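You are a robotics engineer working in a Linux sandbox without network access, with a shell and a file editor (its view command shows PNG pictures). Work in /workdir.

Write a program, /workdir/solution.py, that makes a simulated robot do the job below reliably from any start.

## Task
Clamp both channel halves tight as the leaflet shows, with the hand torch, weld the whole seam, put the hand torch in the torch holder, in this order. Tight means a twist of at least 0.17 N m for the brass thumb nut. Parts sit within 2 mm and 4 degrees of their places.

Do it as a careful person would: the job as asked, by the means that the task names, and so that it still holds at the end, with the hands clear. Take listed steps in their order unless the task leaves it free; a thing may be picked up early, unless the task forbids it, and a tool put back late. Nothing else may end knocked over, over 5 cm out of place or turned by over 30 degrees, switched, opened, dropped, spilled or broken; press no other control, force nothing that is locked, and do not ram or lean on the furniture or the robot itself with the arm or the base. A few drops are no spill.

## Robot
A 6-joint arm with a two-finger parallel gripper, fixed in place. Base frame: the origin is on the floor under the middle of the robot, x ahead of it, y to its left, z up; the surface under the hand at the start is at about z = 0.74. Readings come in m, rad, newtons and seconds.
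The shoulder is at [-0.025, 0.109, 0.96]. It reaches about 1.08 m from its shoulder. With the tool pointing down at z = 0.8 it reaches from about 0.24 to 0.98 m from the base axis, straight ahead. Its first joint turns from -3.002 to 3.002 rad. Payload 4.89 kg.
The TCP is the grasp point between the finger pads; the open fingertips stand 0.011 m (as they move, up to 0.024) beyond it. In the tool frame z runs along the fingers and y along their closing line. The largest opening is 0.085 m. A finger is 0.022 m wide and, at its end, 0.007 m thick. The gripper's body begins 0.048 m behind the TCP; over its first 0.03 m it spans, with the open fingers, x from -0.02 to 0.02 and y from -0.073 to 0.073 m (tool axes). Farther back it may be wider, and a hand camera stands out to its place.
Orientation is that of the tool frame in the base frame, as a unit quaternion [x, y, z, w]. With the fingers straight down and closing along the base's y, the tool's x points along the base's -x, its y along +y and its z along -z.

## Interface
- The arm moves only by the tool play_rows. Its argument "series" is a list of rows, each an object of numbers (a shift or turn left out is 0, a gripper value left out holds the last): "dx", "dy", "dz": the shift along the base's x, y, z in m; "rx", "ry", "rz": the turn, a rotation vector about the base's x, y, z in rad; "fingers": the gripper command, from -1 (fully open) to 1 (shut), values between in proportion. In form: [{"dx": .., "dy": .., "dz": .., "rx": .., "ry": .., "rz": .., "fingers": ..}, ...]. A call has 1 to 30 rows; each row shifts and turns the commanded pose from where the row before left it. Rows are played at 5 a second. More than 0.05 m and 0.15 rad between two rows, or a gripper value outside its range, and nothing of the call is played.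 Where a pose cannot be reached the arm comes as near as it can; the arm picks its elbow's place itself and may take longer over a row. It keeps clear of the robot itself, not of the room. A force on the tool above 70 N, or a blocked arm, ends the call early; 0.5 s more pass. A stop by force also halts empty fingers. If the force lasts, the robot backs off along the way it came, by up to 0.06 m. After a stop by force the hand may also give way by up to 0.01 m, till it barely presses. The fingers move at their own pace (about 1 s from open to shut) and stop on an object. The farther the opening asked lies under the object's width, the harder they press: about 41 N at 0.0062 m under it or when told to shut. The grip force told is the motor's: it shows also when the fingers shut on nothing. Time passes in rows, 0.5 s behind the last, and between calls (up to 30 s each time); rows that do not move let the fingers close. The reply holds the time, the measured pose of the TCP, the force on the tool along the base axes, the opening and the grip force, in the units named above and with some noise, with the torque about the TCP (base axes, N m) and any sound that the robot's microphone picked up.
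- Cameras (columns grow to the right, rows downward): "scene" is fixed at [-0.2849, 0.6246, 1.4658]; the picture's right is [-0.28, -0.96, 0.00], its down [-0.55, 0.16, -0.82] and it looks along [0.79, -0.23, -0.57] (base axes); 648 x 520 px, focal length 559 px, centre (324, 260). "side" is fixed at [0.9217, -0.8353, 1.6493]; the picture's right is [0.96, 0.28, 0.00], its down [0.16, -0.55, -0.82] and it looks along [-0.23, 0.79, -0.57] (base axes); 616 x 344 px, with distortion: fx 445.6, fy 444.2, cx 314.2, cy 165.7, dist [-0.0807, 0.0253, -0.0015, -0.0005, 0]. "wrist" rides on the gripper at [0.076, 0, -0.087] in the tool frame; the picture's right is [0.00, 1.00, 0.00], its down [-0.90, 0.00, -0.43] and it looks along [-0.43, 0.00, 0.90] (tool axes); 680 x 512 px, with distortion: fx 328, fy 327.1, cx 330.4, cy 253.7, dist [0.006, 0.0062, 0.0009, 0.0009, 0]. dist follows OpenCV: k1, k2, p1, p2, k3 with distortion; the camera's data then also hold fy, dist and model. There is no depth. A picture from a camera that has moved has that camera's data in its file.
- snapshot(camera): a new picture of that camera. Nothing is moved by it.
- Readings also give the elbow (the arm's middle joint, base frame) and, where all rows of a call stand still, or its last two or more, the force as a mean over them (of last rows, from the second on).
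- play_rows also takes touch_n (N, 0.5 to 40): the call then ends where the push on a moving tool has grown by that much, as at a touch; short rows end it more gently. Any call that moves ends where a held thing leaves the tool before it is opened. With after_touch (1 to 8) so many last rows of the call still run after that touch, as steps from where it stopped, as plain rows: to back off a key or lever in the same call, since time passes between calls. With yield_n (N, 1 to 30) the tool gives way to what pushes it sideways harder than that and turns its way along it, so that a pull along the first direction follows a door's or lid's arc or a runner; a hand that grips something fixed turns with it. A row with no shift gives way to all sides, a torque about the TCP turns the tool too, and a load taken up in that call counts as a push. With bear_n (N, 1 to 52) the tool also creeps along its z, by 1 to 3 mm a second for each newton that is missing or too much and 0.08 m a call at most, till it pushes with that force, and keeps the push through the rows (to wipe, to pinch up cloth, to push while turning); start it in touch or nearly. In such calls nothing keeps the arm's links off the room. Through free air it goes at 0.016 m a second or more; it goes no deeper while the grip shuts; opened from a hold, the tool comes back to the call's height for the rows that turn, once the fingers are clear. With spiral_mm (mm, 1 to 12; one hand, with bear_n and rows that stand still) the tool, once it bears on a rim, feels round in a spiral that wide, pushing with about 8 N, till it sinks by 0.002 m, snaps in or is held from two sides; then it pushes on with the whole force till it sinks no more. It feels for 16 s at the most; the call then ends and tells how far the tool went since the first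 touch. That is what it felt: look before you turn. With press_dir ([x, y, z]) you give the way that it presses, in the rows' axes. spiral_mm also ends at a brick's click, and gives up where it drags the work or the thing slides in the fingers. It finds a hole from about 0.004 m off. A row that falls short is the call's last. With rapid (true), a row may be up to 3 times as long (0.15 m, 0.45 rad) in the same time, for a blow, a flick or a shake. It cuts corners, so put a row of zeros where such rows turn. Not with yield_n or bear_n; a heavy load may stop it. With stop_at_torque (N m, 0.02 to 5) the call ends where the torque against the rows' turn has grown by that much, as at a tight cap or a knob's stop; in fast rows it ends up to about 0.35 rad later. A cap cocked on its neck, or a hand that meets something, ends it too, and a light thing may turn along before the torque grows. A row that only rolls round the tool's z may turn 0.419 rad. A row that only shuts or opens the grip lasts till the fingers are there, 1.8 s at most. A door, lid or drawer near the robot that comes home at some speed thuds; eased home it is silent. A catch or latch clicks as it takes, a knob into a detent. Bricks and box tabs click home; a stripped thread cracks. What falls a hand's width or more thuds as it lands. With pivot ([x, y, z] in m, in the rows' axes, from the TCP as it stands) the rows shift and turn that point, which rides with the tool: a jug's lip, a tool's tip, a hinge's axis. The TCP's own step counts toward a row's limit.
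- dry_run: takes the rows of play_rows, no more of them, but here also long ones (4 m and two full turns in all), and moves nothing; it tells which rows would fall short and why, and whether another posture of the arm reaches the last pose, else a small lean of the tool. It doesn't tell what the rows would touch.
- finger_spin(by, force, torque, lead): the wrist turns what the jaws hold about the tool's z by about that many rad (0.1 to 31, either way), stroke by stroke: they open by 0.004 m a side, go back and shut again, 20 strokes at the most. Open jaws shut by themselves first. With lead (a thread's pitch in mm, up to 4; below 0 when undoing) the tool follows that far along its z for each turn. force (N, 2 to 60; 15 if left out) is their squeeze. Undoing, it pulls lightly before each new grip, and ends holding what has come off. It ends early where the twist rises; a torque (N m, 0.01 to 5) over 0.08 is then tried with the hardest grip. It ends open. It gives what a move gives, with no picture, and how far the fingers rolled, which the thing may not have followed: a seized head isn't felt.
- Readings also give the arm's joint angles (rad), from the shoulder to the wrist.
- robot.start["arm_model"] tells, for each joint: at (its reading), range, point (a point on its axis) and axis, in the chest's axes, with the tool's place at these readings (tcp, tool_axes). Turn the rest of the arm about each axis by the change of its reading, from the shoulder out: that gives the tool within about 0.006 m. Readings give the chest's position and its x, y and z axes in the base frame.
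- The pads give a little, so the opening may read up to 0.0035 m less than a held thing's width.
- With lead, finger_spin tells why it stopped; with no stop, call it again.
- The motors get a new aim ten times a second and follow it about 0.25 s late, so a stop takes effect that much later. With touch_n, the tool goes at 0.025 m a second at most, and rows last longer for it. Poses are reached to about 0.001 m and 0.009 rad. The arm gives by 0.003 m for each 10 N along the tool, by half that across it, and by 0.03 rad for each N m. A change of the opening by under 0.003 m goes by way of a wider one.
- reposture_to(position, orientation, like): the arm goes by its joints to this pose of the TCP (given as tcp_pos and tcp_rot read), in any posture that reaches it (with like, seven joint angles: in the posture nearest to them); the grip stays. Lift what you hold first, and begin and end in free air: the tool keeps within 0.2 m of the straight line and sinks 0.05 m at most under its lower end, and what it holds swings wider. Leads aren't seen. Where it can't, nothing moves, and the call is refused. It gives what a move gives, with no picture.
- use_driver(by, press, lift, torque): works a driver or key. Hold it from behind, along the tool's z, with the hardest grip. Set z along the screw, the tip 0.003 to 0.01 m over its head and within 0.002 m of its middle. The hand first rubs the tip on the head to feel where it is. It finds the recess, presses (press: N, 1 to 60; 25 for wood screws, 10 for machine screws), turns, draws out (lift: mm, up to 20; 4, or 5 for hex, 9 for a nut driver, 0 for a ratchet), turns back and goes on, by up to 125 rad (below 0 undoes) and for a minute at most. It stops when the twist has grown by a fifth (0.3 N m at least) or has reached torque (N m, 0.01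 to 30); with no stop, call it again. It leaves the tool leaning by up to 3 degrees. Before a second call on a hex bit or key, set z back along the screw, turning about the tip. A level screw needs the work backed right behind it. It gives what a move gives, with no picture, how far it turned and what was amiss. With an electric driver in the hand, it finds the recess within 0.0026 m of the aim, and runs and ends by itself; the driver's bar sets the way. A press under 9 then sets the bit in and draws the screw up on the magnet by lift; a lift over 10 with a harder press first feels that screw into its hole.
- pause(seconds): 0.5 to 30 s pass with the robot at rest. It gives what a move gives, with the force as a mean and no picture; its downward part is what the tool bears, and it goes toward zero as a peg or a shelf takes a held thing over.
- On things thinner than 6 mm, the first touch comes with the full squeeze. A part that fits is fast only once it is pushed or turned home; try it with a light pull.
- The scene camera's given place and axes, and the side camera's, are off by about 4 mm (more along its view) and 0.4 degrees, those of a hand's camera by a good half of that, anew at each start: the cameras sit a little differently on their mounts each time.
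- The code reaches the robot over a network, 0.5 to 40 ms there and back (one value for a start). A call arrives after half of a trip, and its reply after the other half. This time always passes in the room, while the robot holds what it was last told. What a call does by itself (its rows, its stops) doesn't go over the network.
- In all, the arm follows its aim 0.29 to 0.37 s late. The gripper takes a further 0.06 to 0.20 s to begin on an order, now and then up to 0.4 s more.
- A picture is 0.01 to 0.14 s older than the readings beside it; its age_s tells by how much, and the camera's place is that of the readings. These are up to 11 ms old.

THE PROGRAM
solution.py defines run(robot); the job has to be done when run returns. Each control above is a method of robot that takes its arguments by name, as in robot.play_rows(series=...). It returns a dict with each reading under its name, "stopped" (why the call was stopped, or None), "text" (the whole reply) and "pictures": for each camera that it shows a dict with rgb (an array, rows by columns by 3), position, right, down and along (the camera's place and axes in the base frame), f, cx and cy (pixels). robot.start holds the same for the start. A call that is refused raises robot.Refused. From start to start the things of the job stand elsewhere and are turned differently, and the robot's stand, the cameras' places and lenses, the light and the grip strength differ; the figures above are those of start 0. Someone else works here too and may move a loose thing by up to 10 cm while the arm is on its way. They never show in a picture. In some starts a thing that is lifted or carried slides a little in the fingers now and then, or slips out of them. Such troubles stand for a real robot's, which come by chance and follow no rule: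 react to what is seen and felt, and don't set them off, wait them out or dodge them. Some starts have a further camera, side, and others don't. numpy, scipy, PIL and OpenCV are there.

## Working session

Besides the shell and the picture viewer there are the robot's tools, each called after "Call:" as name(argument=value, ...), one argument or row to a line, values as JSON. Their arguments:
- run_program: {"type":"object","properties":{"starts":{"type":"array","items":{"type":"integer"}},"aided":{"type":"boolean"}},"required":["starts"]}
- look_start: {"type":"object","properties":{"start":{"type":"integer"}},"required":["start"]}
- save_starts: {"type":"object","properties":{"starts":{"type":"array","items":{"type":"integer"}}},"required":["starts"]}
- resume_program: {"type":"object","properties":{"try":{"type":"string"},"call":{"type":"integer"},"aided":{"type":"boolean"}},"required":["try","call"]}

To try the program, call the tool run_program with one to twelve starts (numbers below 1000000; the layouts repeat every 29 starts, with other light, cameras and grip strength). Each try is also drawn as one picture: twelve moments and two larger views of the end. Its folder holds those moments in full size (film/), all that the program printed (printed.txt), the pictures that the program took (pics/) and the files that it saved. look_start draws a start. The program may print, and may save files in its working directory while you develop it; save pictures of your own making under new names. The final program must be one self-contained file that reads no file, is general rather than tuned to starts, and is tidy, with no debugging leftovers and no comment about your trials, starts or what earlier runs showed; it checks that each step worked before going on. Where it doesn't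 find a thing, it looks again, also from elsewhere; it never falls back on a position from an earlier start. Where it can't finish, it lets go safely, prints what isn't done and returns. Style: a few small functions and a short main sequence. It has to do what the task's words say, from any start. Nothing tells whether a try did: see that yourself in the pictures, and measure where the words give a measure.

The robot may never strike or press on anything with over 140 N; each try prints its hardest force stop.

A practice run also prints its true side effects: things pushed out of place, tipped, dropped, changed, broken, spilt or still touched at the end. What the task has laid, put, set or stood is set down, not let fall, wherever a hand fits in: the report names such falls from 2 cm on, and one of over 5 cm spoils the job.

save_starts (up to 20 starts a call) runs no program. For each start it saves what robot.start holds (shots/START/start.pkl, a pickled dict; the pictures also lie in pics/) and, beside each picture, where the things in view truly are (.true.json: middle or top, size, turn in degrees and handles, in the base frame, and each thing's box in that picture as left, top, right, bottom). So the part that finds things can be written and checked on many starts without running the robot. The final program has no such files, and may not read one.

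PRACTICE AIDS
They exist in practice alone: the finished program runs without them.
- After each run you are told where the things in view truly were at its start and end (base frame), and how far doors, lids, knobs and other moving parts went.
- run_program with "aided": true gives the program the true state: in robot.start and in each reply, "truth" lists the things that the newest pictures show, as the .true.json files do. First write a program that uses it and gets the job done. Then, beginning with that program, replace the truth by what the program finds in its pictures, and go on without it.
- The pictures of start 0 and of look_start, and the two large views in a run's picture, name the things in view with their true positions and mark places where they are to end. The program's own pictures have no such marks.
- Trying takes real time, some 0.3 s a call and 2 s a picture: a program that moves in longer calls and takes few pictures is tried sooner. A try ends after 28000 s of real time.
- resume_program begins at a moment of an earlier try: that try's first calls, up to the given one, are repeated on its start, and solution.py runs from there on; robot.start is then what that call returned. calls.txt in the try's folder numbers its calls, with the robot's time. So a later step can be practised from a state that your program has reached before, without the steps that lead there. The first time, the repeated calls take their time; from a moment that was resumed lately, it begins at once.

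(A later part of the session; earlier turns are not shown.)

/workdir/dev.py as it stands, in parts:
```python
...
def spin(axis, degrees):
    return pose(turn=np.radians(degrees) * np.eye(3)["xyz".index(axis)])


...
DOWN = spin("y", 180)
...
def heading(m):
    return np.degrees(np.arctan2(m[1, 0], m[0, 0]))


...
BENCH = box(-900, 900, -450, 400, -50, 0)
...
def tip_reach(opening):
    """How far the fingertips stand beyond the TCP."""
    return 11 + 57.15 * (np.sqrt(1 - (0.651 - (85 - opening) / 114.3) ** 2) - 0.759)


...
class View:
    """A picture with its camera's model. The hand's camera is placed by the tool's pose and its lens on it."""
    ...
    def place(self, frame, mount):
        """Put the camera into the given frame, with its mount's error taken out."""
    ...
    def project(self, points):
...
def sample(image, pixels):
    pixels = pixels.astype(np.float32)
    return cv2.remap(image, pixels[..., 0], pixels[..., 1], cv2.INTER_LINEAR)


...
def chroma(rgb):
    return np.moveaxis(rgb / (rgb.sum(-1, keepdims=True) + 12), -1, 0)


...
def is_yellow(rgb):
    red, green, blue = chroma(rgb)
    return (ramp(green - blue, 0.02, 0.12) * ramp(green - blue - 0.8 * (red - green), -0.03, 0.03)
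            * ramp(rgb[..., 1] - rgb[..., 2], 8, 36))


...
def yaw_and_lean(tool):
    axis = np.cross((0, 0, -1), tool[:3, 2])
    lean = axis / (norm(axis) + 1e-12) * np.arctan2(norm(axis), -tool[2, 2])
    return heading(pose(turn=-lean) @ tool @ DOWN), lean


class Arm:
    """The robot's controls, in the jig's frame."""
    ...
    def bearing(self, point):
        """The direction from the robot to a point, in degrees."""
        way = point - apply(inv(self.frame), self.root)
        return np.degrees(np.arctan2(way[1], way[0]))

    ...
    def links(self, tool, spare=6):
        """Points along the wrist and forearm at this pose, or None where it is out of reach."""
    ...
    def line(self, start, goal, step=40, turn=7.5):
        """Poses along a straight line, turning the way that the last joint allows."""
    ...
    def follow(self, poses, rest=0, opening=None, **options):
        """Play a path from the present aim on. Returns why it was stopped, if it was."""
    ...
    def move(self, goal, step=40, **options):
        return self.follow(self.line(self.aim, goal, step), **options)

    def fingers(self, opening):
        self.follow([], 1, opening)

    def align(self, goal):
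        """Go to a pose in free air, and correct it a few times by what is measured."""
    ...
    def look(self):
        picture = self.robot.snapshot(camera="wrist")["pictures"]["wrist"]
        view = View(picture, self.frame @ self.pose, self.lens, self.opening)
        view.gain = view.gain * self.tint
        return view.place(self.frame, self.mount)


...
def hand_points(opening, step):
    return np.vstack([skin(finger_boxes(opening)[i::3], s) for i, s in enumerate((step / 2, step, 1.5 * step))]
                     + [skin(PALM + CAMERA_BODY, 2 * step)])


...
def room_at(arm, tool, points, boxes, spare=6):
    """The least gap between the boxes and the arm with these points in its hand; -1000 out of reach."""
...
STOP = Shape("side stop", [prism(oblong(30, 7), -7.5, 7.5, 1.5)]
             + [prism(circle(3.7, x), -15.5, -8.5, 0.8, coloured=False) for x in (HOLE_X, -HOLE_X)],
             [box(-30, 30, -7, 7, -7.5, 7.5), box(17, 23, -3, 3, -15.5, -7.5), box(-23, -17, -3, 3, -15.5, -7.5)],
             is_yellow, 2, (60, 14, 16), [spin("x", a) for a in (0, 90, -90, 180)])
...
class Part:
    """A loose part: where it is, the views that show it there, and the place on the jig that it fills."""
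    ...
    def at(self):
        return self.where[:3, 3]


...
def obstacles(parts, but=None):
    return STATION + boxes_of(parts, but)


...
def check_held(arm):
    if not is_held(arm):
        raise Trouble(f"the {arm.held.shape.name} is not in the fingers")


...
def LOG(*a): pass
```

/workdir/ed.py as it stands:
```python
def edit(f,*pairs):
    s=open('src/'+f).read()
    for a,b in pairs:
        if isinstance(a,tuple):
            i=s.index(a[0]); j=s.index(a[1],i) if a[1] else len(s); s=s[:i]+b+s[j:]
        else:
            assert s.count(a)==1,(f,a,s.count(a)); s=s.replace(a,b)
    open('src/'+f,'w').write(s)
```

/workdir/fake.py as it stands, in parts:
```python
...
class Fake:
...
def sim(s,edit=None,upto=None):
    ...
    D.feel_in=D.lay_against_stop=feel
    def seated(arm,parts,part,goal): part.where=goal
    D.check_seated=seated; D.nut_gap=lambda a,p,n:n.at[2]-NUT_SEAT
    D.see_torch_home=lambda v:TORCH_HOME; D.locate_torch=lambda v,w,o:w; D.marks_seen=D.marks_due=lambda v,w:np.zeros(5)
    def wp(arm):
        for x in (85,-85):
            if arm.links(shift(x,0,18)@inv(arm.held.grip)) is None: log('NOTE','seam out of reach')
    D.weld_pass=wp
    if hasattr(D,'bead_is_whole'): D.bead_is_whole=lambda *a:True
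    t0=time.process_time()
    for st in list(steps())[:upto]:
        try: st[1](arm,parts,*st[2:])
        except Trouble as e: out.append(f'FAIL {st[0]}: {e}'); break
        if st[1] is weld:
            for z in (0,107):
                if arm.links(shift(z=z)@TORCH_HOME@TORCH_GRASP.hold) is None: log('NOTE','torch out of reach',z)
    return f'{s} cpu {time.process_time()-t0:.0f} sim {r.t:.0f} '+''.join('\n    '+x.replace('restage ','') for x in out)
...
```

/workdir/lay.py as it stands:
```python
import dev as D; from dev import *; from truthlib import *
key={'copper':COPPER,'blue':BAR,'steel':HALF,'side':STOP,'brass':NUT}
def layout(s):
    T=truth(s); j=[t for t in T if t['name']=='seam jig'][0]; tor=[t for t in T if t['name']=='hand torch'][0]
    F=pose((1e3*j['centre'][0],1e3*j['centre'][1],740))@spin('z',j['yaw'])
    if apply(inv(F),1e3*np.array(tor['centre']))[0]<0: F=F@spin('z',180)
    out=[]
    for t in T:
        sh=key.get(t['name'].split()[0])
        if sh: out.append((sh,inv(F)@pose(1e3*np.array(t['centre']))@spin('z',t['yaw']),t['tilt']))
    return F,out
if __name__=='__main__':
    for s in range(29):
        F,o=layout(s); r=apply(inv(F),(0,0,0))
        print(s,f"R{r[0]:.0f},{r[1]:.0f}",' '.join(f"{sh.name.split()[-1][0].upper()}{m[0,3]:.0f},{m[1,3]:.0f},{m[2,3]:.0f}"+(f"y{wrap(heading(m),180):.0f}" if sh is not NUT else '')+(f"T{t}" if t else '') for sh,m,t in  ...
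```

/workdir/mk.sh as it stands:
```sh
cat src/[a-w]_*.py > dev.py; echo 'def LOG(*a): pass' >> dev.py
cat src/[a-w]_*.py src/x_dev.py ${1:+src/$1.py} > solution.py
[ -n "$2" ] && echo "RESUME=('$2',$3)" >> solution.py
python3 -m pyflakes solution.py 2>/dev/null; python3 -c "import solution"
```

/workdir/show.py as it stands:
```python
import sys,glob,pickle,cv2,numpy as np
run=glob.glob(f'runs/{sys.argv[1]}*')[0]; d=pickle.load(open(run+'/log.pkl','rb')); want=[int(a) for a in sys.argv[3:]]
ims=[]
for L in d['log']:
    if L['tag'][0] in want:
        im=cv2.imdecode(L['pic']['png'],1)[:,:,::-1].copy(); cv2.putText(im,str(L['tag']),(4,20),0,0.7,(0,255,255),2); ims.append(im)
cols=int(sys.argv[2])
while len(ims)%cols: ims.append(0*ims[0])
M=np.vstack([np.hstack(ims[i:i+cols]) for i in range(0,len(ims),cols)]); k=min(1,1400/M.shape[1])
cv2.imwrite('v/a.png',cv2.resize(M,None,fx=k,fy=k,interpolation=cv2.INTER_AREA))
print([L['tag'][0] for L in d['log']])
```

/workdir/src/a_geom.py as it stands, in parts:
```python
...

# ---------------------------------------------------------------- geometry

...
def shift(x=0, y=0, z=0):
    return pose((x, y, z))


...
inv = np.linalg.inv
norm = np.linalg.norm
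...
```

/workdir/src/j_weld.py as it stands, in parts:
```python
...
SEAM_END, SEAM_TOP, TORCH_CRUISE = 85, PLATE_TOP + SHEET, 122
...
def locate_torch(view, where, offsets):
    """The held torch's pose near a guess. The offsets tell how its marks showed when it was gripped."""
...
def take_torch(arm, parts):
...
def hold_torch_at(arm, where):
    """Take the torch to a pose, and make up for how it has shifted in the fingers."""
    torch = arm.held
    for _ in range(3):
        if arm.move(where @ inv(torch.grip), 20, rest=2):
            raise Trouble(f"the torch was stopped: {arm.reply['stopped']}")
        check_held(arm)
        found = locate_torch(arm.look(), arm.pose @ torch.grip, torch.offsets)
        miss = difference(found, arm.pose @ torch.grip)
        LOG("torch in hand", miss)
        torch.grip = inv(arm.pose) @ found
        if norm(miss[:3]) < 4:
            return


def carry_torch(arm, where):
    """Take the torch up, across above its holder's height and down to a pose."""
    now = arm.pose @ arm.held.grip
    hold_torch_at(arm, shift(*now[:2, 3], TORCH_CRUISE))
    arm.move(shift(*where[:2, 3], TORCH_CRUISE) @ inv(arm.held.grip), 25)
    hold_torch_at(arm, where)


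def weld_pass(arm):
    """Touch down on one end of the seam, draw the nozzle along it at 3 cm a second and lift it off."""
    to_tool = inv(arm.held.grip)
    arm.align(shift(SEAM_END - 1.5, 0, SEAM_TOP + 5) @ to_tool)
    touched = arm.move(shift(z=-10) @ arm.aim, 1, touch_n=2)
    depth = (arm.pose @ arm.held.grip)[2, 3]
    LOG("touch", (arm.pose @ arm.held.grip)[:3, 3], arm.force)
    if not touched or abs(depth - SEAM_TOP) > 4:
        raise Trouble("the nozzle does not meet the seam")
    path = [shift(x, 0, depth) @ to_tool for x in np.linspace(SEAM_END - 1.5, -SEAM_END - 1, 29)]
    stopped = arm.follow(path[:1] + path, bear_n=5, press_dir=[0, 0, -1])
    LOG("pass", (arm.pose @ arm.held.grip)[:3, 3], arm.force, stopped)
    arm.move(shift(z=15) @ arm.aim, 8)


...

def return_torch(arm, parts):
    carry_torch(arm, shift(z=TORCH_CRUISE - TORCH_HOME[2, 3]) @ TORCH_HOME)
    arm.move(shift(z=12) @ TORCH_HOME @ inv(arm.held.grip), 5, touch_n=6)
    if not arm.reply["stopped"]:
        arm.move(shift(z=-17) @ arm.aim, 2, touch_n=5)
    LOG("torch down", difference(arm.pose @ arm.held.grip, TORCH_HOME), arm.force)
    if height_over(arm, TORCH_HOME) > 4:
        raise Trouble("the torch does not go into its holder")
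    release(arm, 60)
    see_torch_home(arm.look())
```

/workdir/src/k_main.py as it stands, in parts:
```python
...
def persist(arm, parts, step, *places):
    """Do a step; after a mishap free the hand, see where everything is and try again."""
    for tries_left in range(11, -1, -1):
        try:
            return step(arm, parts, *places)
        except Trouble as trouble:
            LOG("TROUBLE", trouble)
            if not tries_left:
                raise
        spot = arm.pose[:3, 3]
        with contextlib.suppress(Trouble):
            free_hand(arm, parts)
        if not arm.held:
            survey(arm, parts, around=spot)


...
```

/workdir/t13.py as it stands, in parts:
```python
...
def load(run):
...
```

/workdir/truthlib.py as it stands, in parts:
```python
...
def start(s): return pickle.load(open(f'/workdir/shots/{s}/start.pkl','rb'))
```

View /workdir/runs/021_start43/film.png

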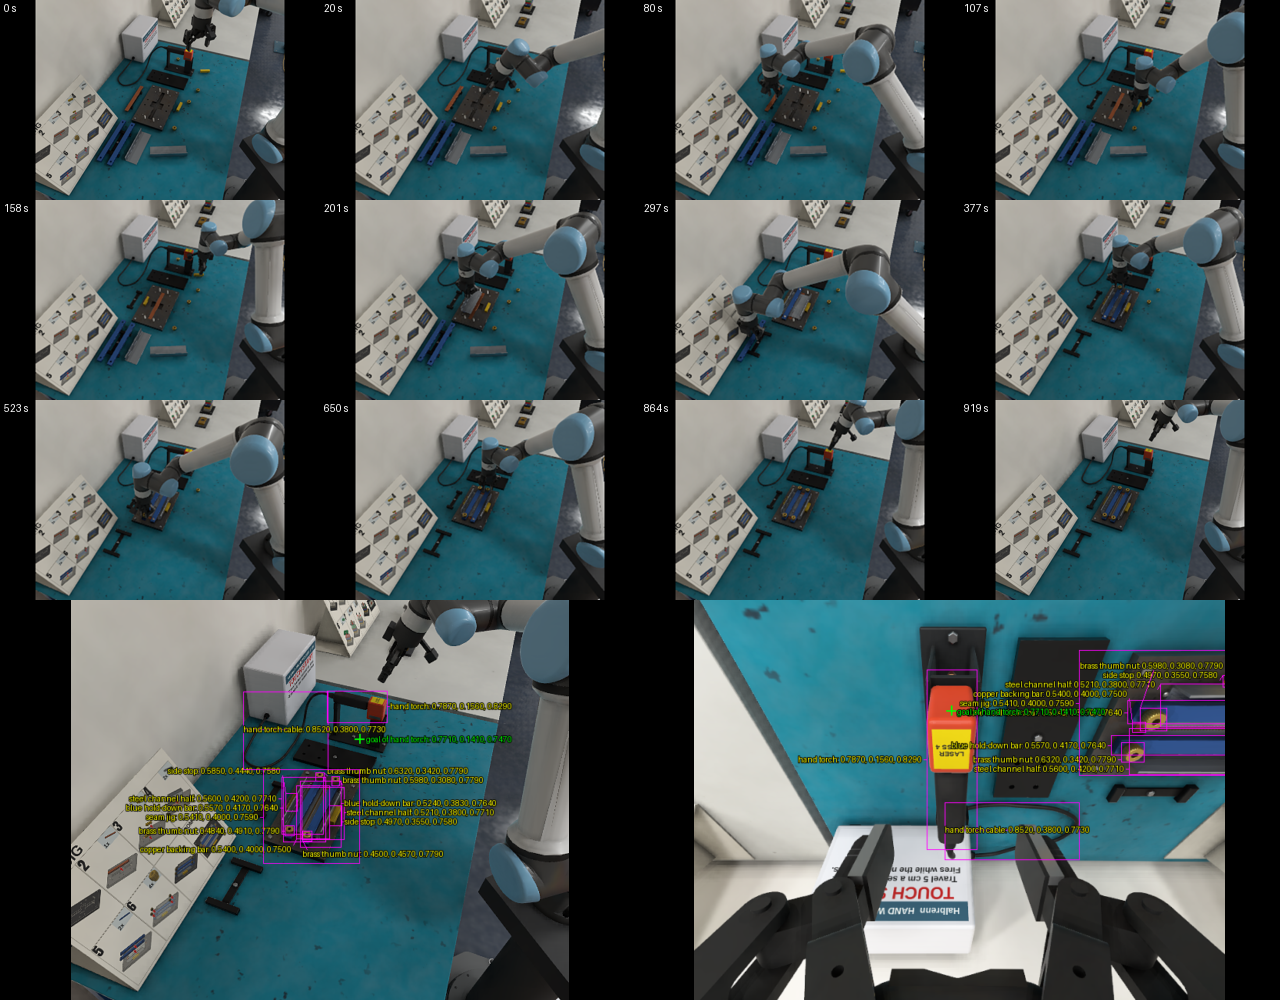

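```bash
cd /workdir && python3 show.py 021 2 389 396 398 400; awk -F'[][]' '$2>=61 && $2<=82' runs/021_start43/full.txt | cut -c1-200; ls runs/021_start43 runs/021_start43/film
```

```text
[3, 5, 7, 9, 11, 13, 15, 17, 19, 21, 23, 25, 27, 29, 31, 40, 46, 48, 56, 61, 63, 70, 72, 74, 76, 83, 88, 90, 99, 106, 108, 114, 121, 123, 131, 137, 139, 147, 155, 157, 159, 168, 181, 194, 196, 198, 204, 219, 232, 243, 259, 267, 270, 272, 279, 293, 306, 308, 310, 317, 330, 343, 354, 367, 375, 377, 384, 386, 389, 396, 398, 400, 403, 408]
[61] seated [ 0.26  0.36  0.   -0.    0.    0.13] 0.79 [ 0.82  0.35 -1.56 -0.02 -0.44  0.14]
[61] == checkpoint seat a side stop cpu 37.21 wall 155.57 sim 125.80
[63] still there side stop [-0.18 -0.68  0.   -0.   -0.    0.01] 0.94
[64] align [-0.12  0.23 -0.01 -0.08 -0.11 -0.17]
[65] at grasp [ 0.23 -0.43  0.19 -0.08 -0.11  0.33] [ 0.14 -0.14 -0.1 ]
[66] TROUBLE the side stop is not in the fingers
[74] still there thumb nut [-0.52 -0.43 -0.    0.   -0.    0.  ] 0.86
[74] still there thumb nut [-0.11 -0.06 -0.   -0.    0.    0.  ] 0.83
[74] still there thumb nut [-1.02 -0.48 -0.    0.   -0.    0.  ] 0.83
[74] discover side stop 0 0.98 [ 326.53 -150.46   15.5 ] 112.58 0.00
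[76] still there side stop [ 0.44  0.19 -0.    0.    0.   -0.36] 0.96
[77] align [-0.04  0.35  0.67 -0.04  0.12  0.46]
[78] align [-0.39  0.14  0.37  0.23 -0.29 -0.11]
[79] at grasp [ 0.59 -0.74  0.37 -0.01  0.23 -0.11] [ 0.21 -0.21  0.2 ]
[81] lifted 13.90 [-0.   -0.14 -0.5 ] 37.40
runs/021_start43:
calls.txt
film
film.png
full.txt
log.pkl
pics
printed.txt
solution.py
states.pkl
times.pkl

runs/021_start43/film:
00_0s.png
01_20s.png
02_80s.png
03_107s.png
04_158s.png
05_201s.png
06_297s.png
07_377s.png
08_523s.png
09_650s.png
10_864s.png
11_919s.png
```

View /workdir/v/a.png

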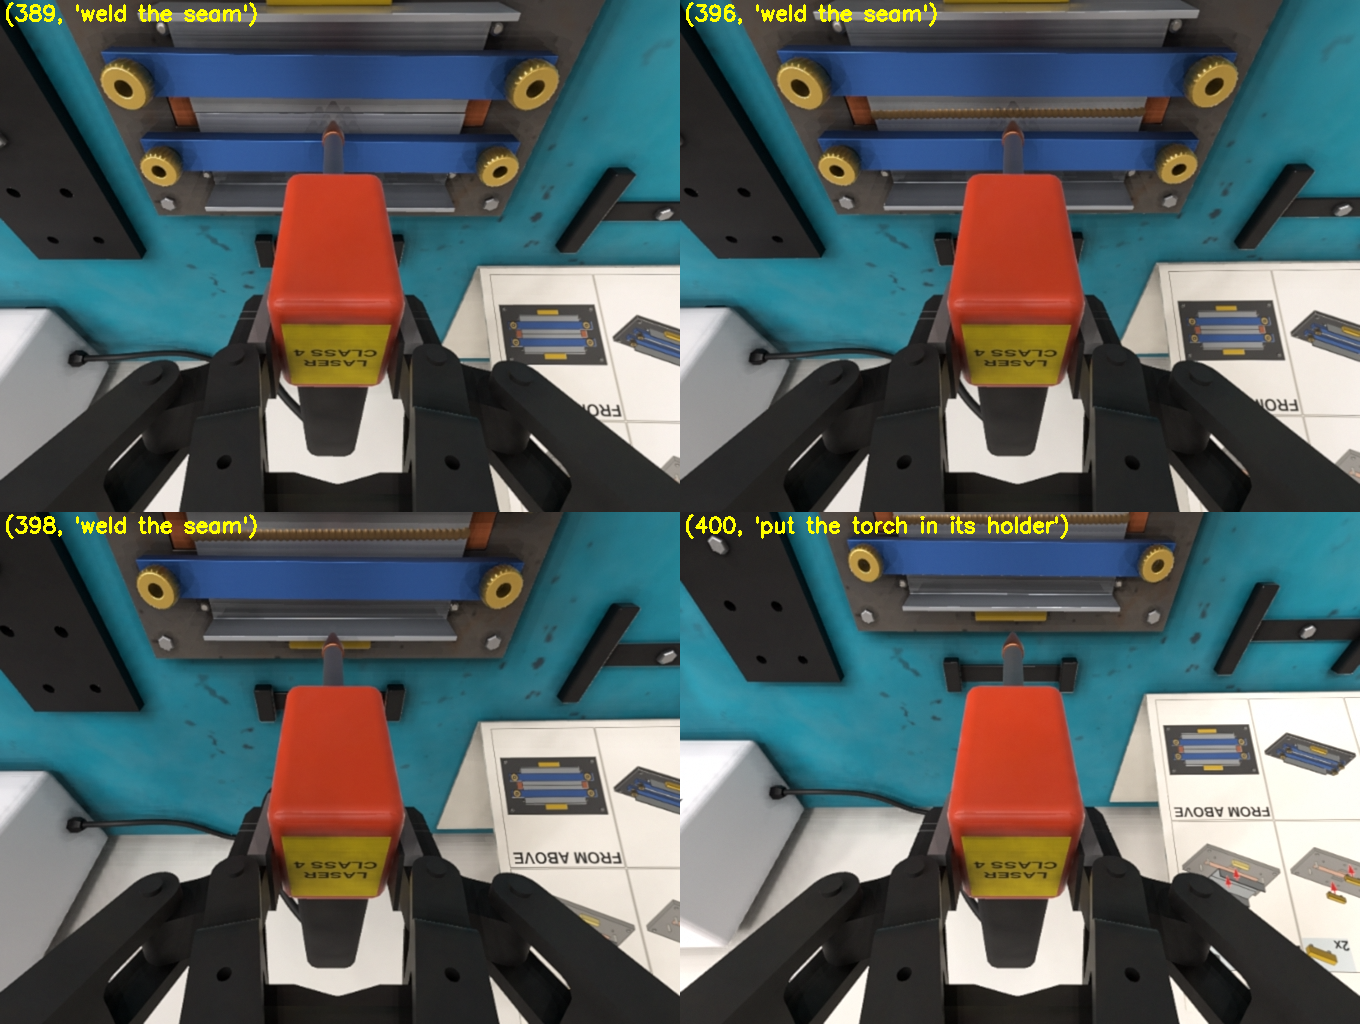

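```bash
cd /workdir && cat > t22.py <<'E'
from t13 import *
V=load('021')
ims=[]
for c in (389,396,398):
    v=V[c]
    xs,ys=np.arange(100,-100,-1/7),np.arange(-12,12,1/7)
    g=np.stack(np.broadcast_arrays(xs[None],ys[:,None],18.5),-1)
    im=sample(v.rgb*v.gain,v.project(g)).clip(0,255).astype(np.uint8)
    for x in (85,-85): cv2.line(im,(int((100-x)*7),0),(int((100-x)*7),20),(255,0,0),1)
    ims.append(im)
    pts=np.array([[(x,y,18.5) for y in np.arange(-1.5,1.6,.5)] for x in np.arange(84,-85,-6)],float)
    c_=sample(v.rgb*v.gain,v.project(pts)).mean(1); r,g_,b=chroma(c_)
    print(c,np.round(r-b,2)); print(c_[5].round(),is_yellow(c_).round(1))
cv2.imwrite('v/a.png',np.vstack(ims)[...,::-1])
E
python3 t22.py
```

```text
389 [ 0.04 -0.02 -0.02 -0.02 -0.02 -0.02 -0.02 -0.02 -0.02 -0.02 -0.02 -0.02 -0.02 -0.02 -0.01 -0.01 -0.02 -0.02 -0.02 -0.02 -0.02 -0.02 -0.01 -0.01 -0.02 -0.01 -0.01 -0.01  0.04]
[131. 132. 140.] [0. 0. 0. 0. 0. 0. 0. 0. 0. 0. 0. 0. 0. 0. 0. 0. 0. 0. 0. 0. 0. 0. 0. 0. 0. 0. 0. 0. 0.]
396 [0.15 0.15 0.16 0.16 0.17 0.17 0.17 0.18 0.18 0.17 0.18 0.17 0.18 0.18 0.18 0.19 0.18 0.18 0.18 0.18 0.17 0.18 0.17 0.18 0.17 0.18 0.17 0.18 0.22]
[127. 102.  75.] [0.3 0.3 0.4 0.3 0.4 0.4 0.4 0.6 0.5 0.5 0.5 0.5 0.4 0.6 0.4 0.5 0.4 0.5 0.5 0.5 0.4 0.6 0.4 0.5 0.4 0.5 0.4 0.5 0.7]
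398 [0.15 0.14 0.14 0.15 0.14 0.15 0.15 0.16 0.16 0.16 0.17 0.16 0.17 0.17 0.19 0.17 0.18 0.17 0.17 0.17 0.17 0.17 0.17 0.17 0.18 0.17 0.18 0.18 0.22]
[146. 120.  91.] [0.3 0.3 0.3 0.5 0.3 0.4 0.4 0.6 0.5 0.6 0.5 0.6 0.4 0.6 0.4 0.7 0.4 0.6 0.4 0.6 0.4 0.6 0.4 0.6 0.5 0.6 0.5 0.5 0.7]
```

View /workdir/v/a.png

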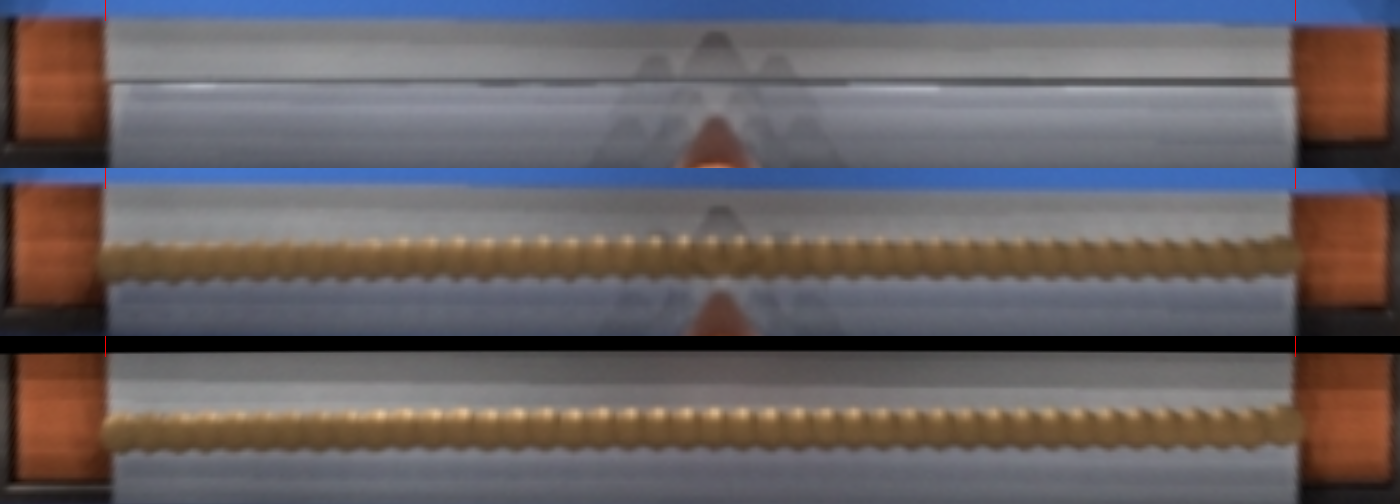

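```bash
cd /workdir && python3 - <<'E'
from ed import edit
edit('j_weld.py',
('''        check_held(arm)
        found = locate_torch(arm.look(), arm.pose @ torch.grip, torch.offsets)
''','''        check_held(arm)
        view = arm.look()
        found = locate_torch(view, arm.pose @ torch.grip, torch.offsets)
'''),
('''        if norm(miss[:3]) < 4:
            return
''','''        if norm(miss[:3]) < 4:
            break
    return view
'''),
('''make up for how it has shifted in the fingers."""''','''make up for how it has shifted in the fingers. Returns the last view."""'''),
(('def weld_pass','def return_torch'),'''def weld_pass(arm, first, last):
    """Touch down on the seam, draw the nozzle along it at 3 cm a second and lift it off."""
    to_tool = inv(arm.held.grip)
    arm.align(shift(first, 0, SEAM_TOP + 5) @ to_tool)
    touched = arm.move(shift(z=-10) @ arm.aim, 1, touch_n=2)
    depth = (arm.pose @ arm.held.grip)[2, 3]
    LOG("touch", (arm.pose @ arm.held.grip)[:3, 3], arm.force)
    if touched and abs(depth - SEAM_TOP) < 4:
        path = [shift(x, 0, depth) @ to_tool for x in np.linspace(first, last, int((first - last) / 6.2) + 2)]
        arm.follow(path[:1] + path, bear_n=5, press_dir=[0, 0, -1])
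    LOG("pass", (arm.pose @ arm.held.grip)[:3, 3], arm.force)
    arm.move(shift(z=20) @ arm.aim, 8)


def bare_spots(view):
    """The places along the seam that show no straw-coloured bead."""
    along = np.arange(2.5 - SEAM_END, SEAM_END - 2, 1.5)
    points = np.array([[(x, y, SEAM_TOP + 0.5) for y in np.arange(-3.5, 3.6, 0.5)] for x in along])
    red, _, blue = chroma(sample(view.rgb * view.gain, view.project(points)))
    return along[(red - blue > 0.07).sum(1) < 6]


def weld(arm, parts):
    """Weld the seam, and go over whatever the camera still sees bare."""
    if not arm.held:
        take_torch(arm, parts)
    above, bare = shift(z=SEAM_TOP + 20), np.array([-SEAM_END, SEAM_END])
    carry_torch(arm, above)
    for _ in range(4):
        weld_pass(arm, min(bare.max() + 5, SEAM_END - 1.5), max(bare.min() - 5, -SEAM_END - 1))
        bare = bare_spots(hold_torch_at(arm, above))
        LOG("bare", bare)
        if not len(bare):
            return
    raise Unfit("the seam is not welded throughout")


'''))
edit('a_geom.py',('''# ---------------------------------------------------------------- geometry''','''class Unfit(Trouble):
    """A step did not work, and trying it again would not help."""


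# ---------------------------------------------------------------- geometry'''))
edit('k_main.py',("            if not tries_left:","            if not tries_left or isinstance(trouble, Unfit):"))
s=open('fake.py').read()
s=s.replace("def wp(arm):","def wp(arm,*a):").replace("if hasattr(D,'bead_is_whole'): D.bead_is_whole=lambda *a:True","D.bare_spots=lambda v:[]")
open('fake.py','w').write(s)
E
sh mk.sh; python3 - <<'E'
from t13 import *
V=load('021')
for c in (389,396): print(c,bare_spots(V[c]))
E
(OMP_NUM_THREADS=1 timeout 400 python3 fake.py 21 22 24 25 26 27 28 > v/fake2.txt 2>&1 &); ls shots | head -50 | tr '\n' ' '; ls shots/0 shots/0/pics
```

```text
389 [-82.5 -81.  -79.5 -78.  -76.5 -75.  -73.5 -72.  -70.5 -69.  -67.5 -66.  -64.5 -63.  -61.5 -60.  -58.5 -57.  -55.5 -54.  -52.5 -51.  -49.5 -48.  -46.5 -45.  -43.5 -42.  -40.5 -39.  -37.5 -36.  -34.5
 -33.  -31.5 -30.  -28.5 -27.  -25.5 -24.  -22.5 -21.  -19.5 -18.  -16.5 -15.  -13.5 -12.  -10.5  -9.   -7.5  -6.   -4.5  -3.   -1.5   0.    1.5   3.    4.5   6.    7.5   9.   10.5  12.   13.5  15.
  16.5  18.   19.5  21.   22.5  24.   25.5  27.   28.5  30.   31.5  33.   34.5  36.   37.5  39.   40.5  42.   43.5  45.   46.5  48.   49.5  51.   52.5  54.   55.5  57.   58.5  60.   61.5  63.   64.5
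  66.   67.5  69.   70.5  72.   73.5  75.   76.5  78.   79.5  81.   82.5]
396 []
0 1 10 11 12 13 14 15 16 17 18 19 2 20 21 22 23 24 25 26 27 28 3 4 5 6 7 8 9 shots/0:
pics
start.pkl

shots/0/pics:
000_scene.json
000_scene.png
000_scene.true.json
000_side.json
000_side.png
000_side.true.json
000_wrist.json
000_wrist.png
000_wrist.true.json
```

```bash
cd /workdir && cat > t23.py <<'E'
from dev import *; from lay import layout; import pickle,sys
ims=[]
for s in (0,5,13):
    st=pickle.load(open(f'shots/{s}/start.pkl','rb')); F,o=layout(s)
    for cam in ('scene','side'):
        if cam not in st['pictures']: ims.append(np.zeros((420,460,3),np.uint8)); continue
        v=View(st['pictures'][cam]).place(F,np.zeros(6)); p=v.project(np.array([[380,80,60.]]))[0].astype(int)
        im=cv2.copyMakeBorder(v.rgb.astype(np.uint8),100,100,100,100,0)[p[1]+30:p[1]+170,p[0]+20:p[0]+173]
        ims.append(cv2.resize(im,(460,420),interpolation=cv2.INTER_CUBIC))
cv2.imwrite('v/a.png',np.vstack([np.hstack(ims[::2]),np.hstack(ims[1::2])])[...,::-1])
E
python3 t23.py
```

```text
(no output)
```

View /workdir/v/a.png

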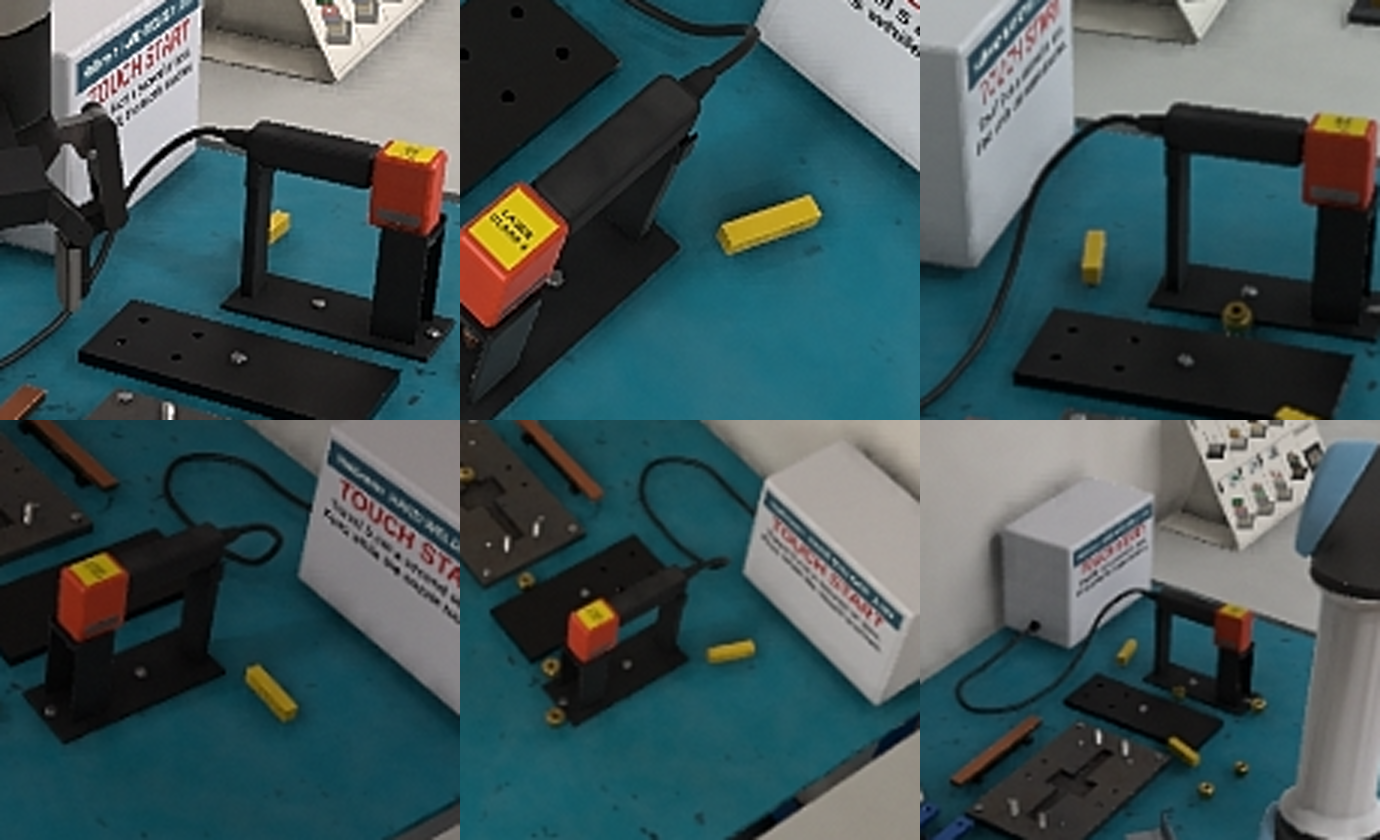

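```bash
cd /workdir && cat > t24.py <<'E'
from fake import *
np.set_printoptions(precision=1,suppress=True,linewidth=200)
for s in (0,5,13):
    r=Fake(start(s)); arm=Arm(r); F,o=layout(s); arm.frame=F
    parts=[Part(sh,m@shift(z=4*(sh is STOP))) for sh,m,t in o]
    p=max([p for p in parts if p.shape is STOP],key=lambda p:p.at[1]+p.at[0]); boxes=obstacles(parts,p)
    print(s,p.at,heading(p.where),'bearing',arm.bearing(p.at))
    res=[]
    for fr,w,name in ((np.eye(4),14,'narrow'),(spin('z',90),60,'long')):
      for flip,pitch,roll_,off,depth in itertools.product((0,180),range(-60,61,12),(0,10,-10,20,-20,30,-30) if w==14 else (0,),(0,12,-12,24,-24) if w==14 else (0,),(4,)):
        hold=fr@spin('z',flip)@shift(off)@spin('x',roll_)@spin('y',pitch)@DOWN@shift(0,0,depth-tip_reach(w))
        tool=p.where@hold
        if arm.links(tool,0) is None: continue
        sp=max(k for k in (0,3,6,10,15,25,40,80) if arm.links(tool,k) is not None)
        gap=min(room_at(arm,tool@shift(z=-b),hand_points(w+12,8),boxes+[BENCH],0) for b in (0,20,40,60))
        if gap>0: res.append((abs(roll_),-round(min(gap,5),1),name,flip,pitch,roll_,off,sp,round(gap,1),np.degrees(yaw_and_lean(tool)[1])[:2],round(yaw_and_lean(tool)[0])))
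    res.sort(key=lambda t:t[:2])
    for rr in (0,10,20,30):
        for x in [x for x in res if x[0]==rr][:5]: print('   ',x[2:])
E
python3 t24.py; cat v/fake2.txt
```

```text
0 [430.6  84.1  15. ] -3.999999999999996 bearing 50.245746459151405
    ('narrow', 180, -12, -10, 0, 6, np.float64(5.8), array([10.7, 11.3]), 177)
    ('narrow', 180, 0, -10, -12, 25, np.float64(5.7), array([10. , -0.7]), 176)
    ('narrow', 180, 0, -10, -24, 25, np.float64(8.0), array([10. , -0.7]), 176)
    ('narrow', 180, -12, -10, 12, 10, np.float64(2.8), array([10.7, 11.3]), 177)
    ('narrow', 180, 0, -20, -12, 40, np.float64(4.7), array([20. , -1.4]), 176)
    ('narrow', 180, 0, -20, -24, 40, np.float64(4.7), array([20. , -1.4]), 176)
    ('narrow', 0, 12, 20, 24, 15, np.float64(2.6), array([20.5, 10.8]), -2)
    ('narrow', 180, -12, -20, 0, 40, np.float64(2.6), array([20.5, 10.8]), 178)
    ('narrow', 180, -12, -20, 12, 40, np.float64(2.6), array([20.5, 10.8]), 178)
5 [406. 120.  15.] -111.00000000000001 bearing 61.066433579098394
    ('narrow', 0, 12, -10, -24, 3, np.float64(2.5), array([14.8,  4.9]), -112)
    ('narrow', 180, -12, 10, 24, 3, np.float64(2.5), array([14.8,  4.9]), 68)
    ('narrow', 0, 12, -20, 0, 15, np.float64(2.6), array([18.5, 14. ]), -113)
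    ('narrow', 0, 12, -20, 12, 25, np.float64(2.6), array([18.5, 14. ]), -113)
    ('narrow', 0, 12, -20, -12, 6, np.float64(2.6), array([18.5, 14. ]), -113)
    ('narrow', 180, -12, 20, 0, 15, np.float64(2.6), array([18.5, 14. ]), 67)
    ('narrow', 180, -12, 20, 12, 6, np.float64(2.6), array([18.5, 14. ]), 67)
13 [350. 132.  15.] -166.0 bearing 55.84962066652018
    ('narrow', 0, 48, 0, 12, 80, np.float64(4.5), array([ 11.6, -46.6]), -166)
    ('narrow', 0, 48, 0, 24, 80, np.float64(4.5), array([ 11.6, -46.6]), -166)
    ('narrow', 180, -36, 0, -24, 80, np.float64(1.3), array([  8.7, -34.9]), 14)
    ('narrow', 0, 24, 10, 24, 80, np.float64(2.4), array([ -3.3, -25.7]), -164)
    ('narrow', 0, 36, 10, 0, 80, np.float64(2.3), array([  0.4, -37.2]), -163)
    ('narrow', 0, 36, 10, 12, 80, np.float64(2.3), array([  0.4, -37.2]), -163)
    ('narrow', 0, 36, 10, 24, 80, np.float64(2.3), array([  0.4, -37.2]), -163)
    ('narrow', 180, -36, -10, -24, 80, np.float64(2.3), array([  0.4, -37.2]), 17)
    ('narrow', 0, 24, 20, 12, 40, np.float64(0.8), array([-12.3, -28.3]), -162)
    ('narrow', 0, 24, 20, 24, 40, np.float64(0.8), array([-12.3, -28.3]), -162)
    ('narrow', 180, -24, -20, -12, 40, np.float64(0.8), array([-12.3, -28.3]), 18)
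    ('narrow', 180, -24, -20, -24, 40, np.float64(0.8), array([-12.3, -28.3]), 18)
    ('narrow', 180, -24, -20, 0, 40, np.float64(0.3), array([-12.3, -28.3]), 18)
21 cpu 33 sim 731 
    thumb nut [28. -1. 16.] 14 lean [ 1. -4.  0.] 22 38 to [  80. -270.    9.] 0
22 cpu 22 sim 712 
    side stop [128. 250.  15.] 0 lean [21. 12.  0.] 14 30 to [   0. -210.   16.] 0
24 cpu 35 sim 772 
    thumb nut [28.  0. 16.] 14 lean [-3. -3. -0.] 22 38 to [ 160. -240.    9.] 0
    hold-down bar [-153.  -59.    6.] 0 lean [0. 0. 0.] 22 38 to [-240. -150.    6.] 0
    thumb nut [ 333. -128.    9.] 0 lean [ 23. -14.   0.] 22 31 to [ 320. -240.    9.] 0
25 cpu 40 sim 817 
    side stop [ 291. -103.   15.] 0 lean [24.  1.  0.] 14 30 to [ 400. -240.   15.] 0
    thumb nut [ 50. 105.  11.] 90 lean [15. -0.  0.] 18 34 to [ 120. -210.   11.] 90
    thumb nut [ 120. -210.   11.] 90 lean [ 1. 45.  0.] 22 38 to [ 120. -210.    9.] 0
    thumb nut [168. -76.  11.] 90 lean [  0. -15.   0.] 18 34 to [ 160. -210.   11.] 90
    thumb nut [ 160. -210.   11.] 90 lean [-45.  -0.  -0.] 22 38 to [ 160. -210.    9.] 0
26 cpu 23 sim 767 
    side stop [-27. 224.  15.] 0 lean [10.  6.  0.] 14 30 to [ -40. -210.   16.] 0
    thumb nut [ 227. -116.   11.] 90 lean [-0. -0. -0.] 18 34 to [ 160. -210.   10.] 90
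    thumb nut [ 160. -210.   10.] 90 lean [-0. 45.  0.] 22 38 to [ 160. -210.    9.] 0
27 cpu 28 sim 775 
    thumb nut [297.  -3.  11.] 90 lean [  2. -30.   0.] 18 34 to [ 240. -210.   10.] 90
    thumb nut [ 240. -210.   10.] 90 lean [-45.  -2.  -0.] 22 38 to [ 240. -210.    9.] 0
    thumb nut [390.  35.   9.] 0 lean [ 2. 27.  0.] 22 38 to [ 440. -210.    9.] 0
28 cpu 20 sim 710 
    thumb nut [ 392. -110.    9.] 0 lean [25. 10.  0.] 22 38 to [ 400. -240.    9.] 0
```

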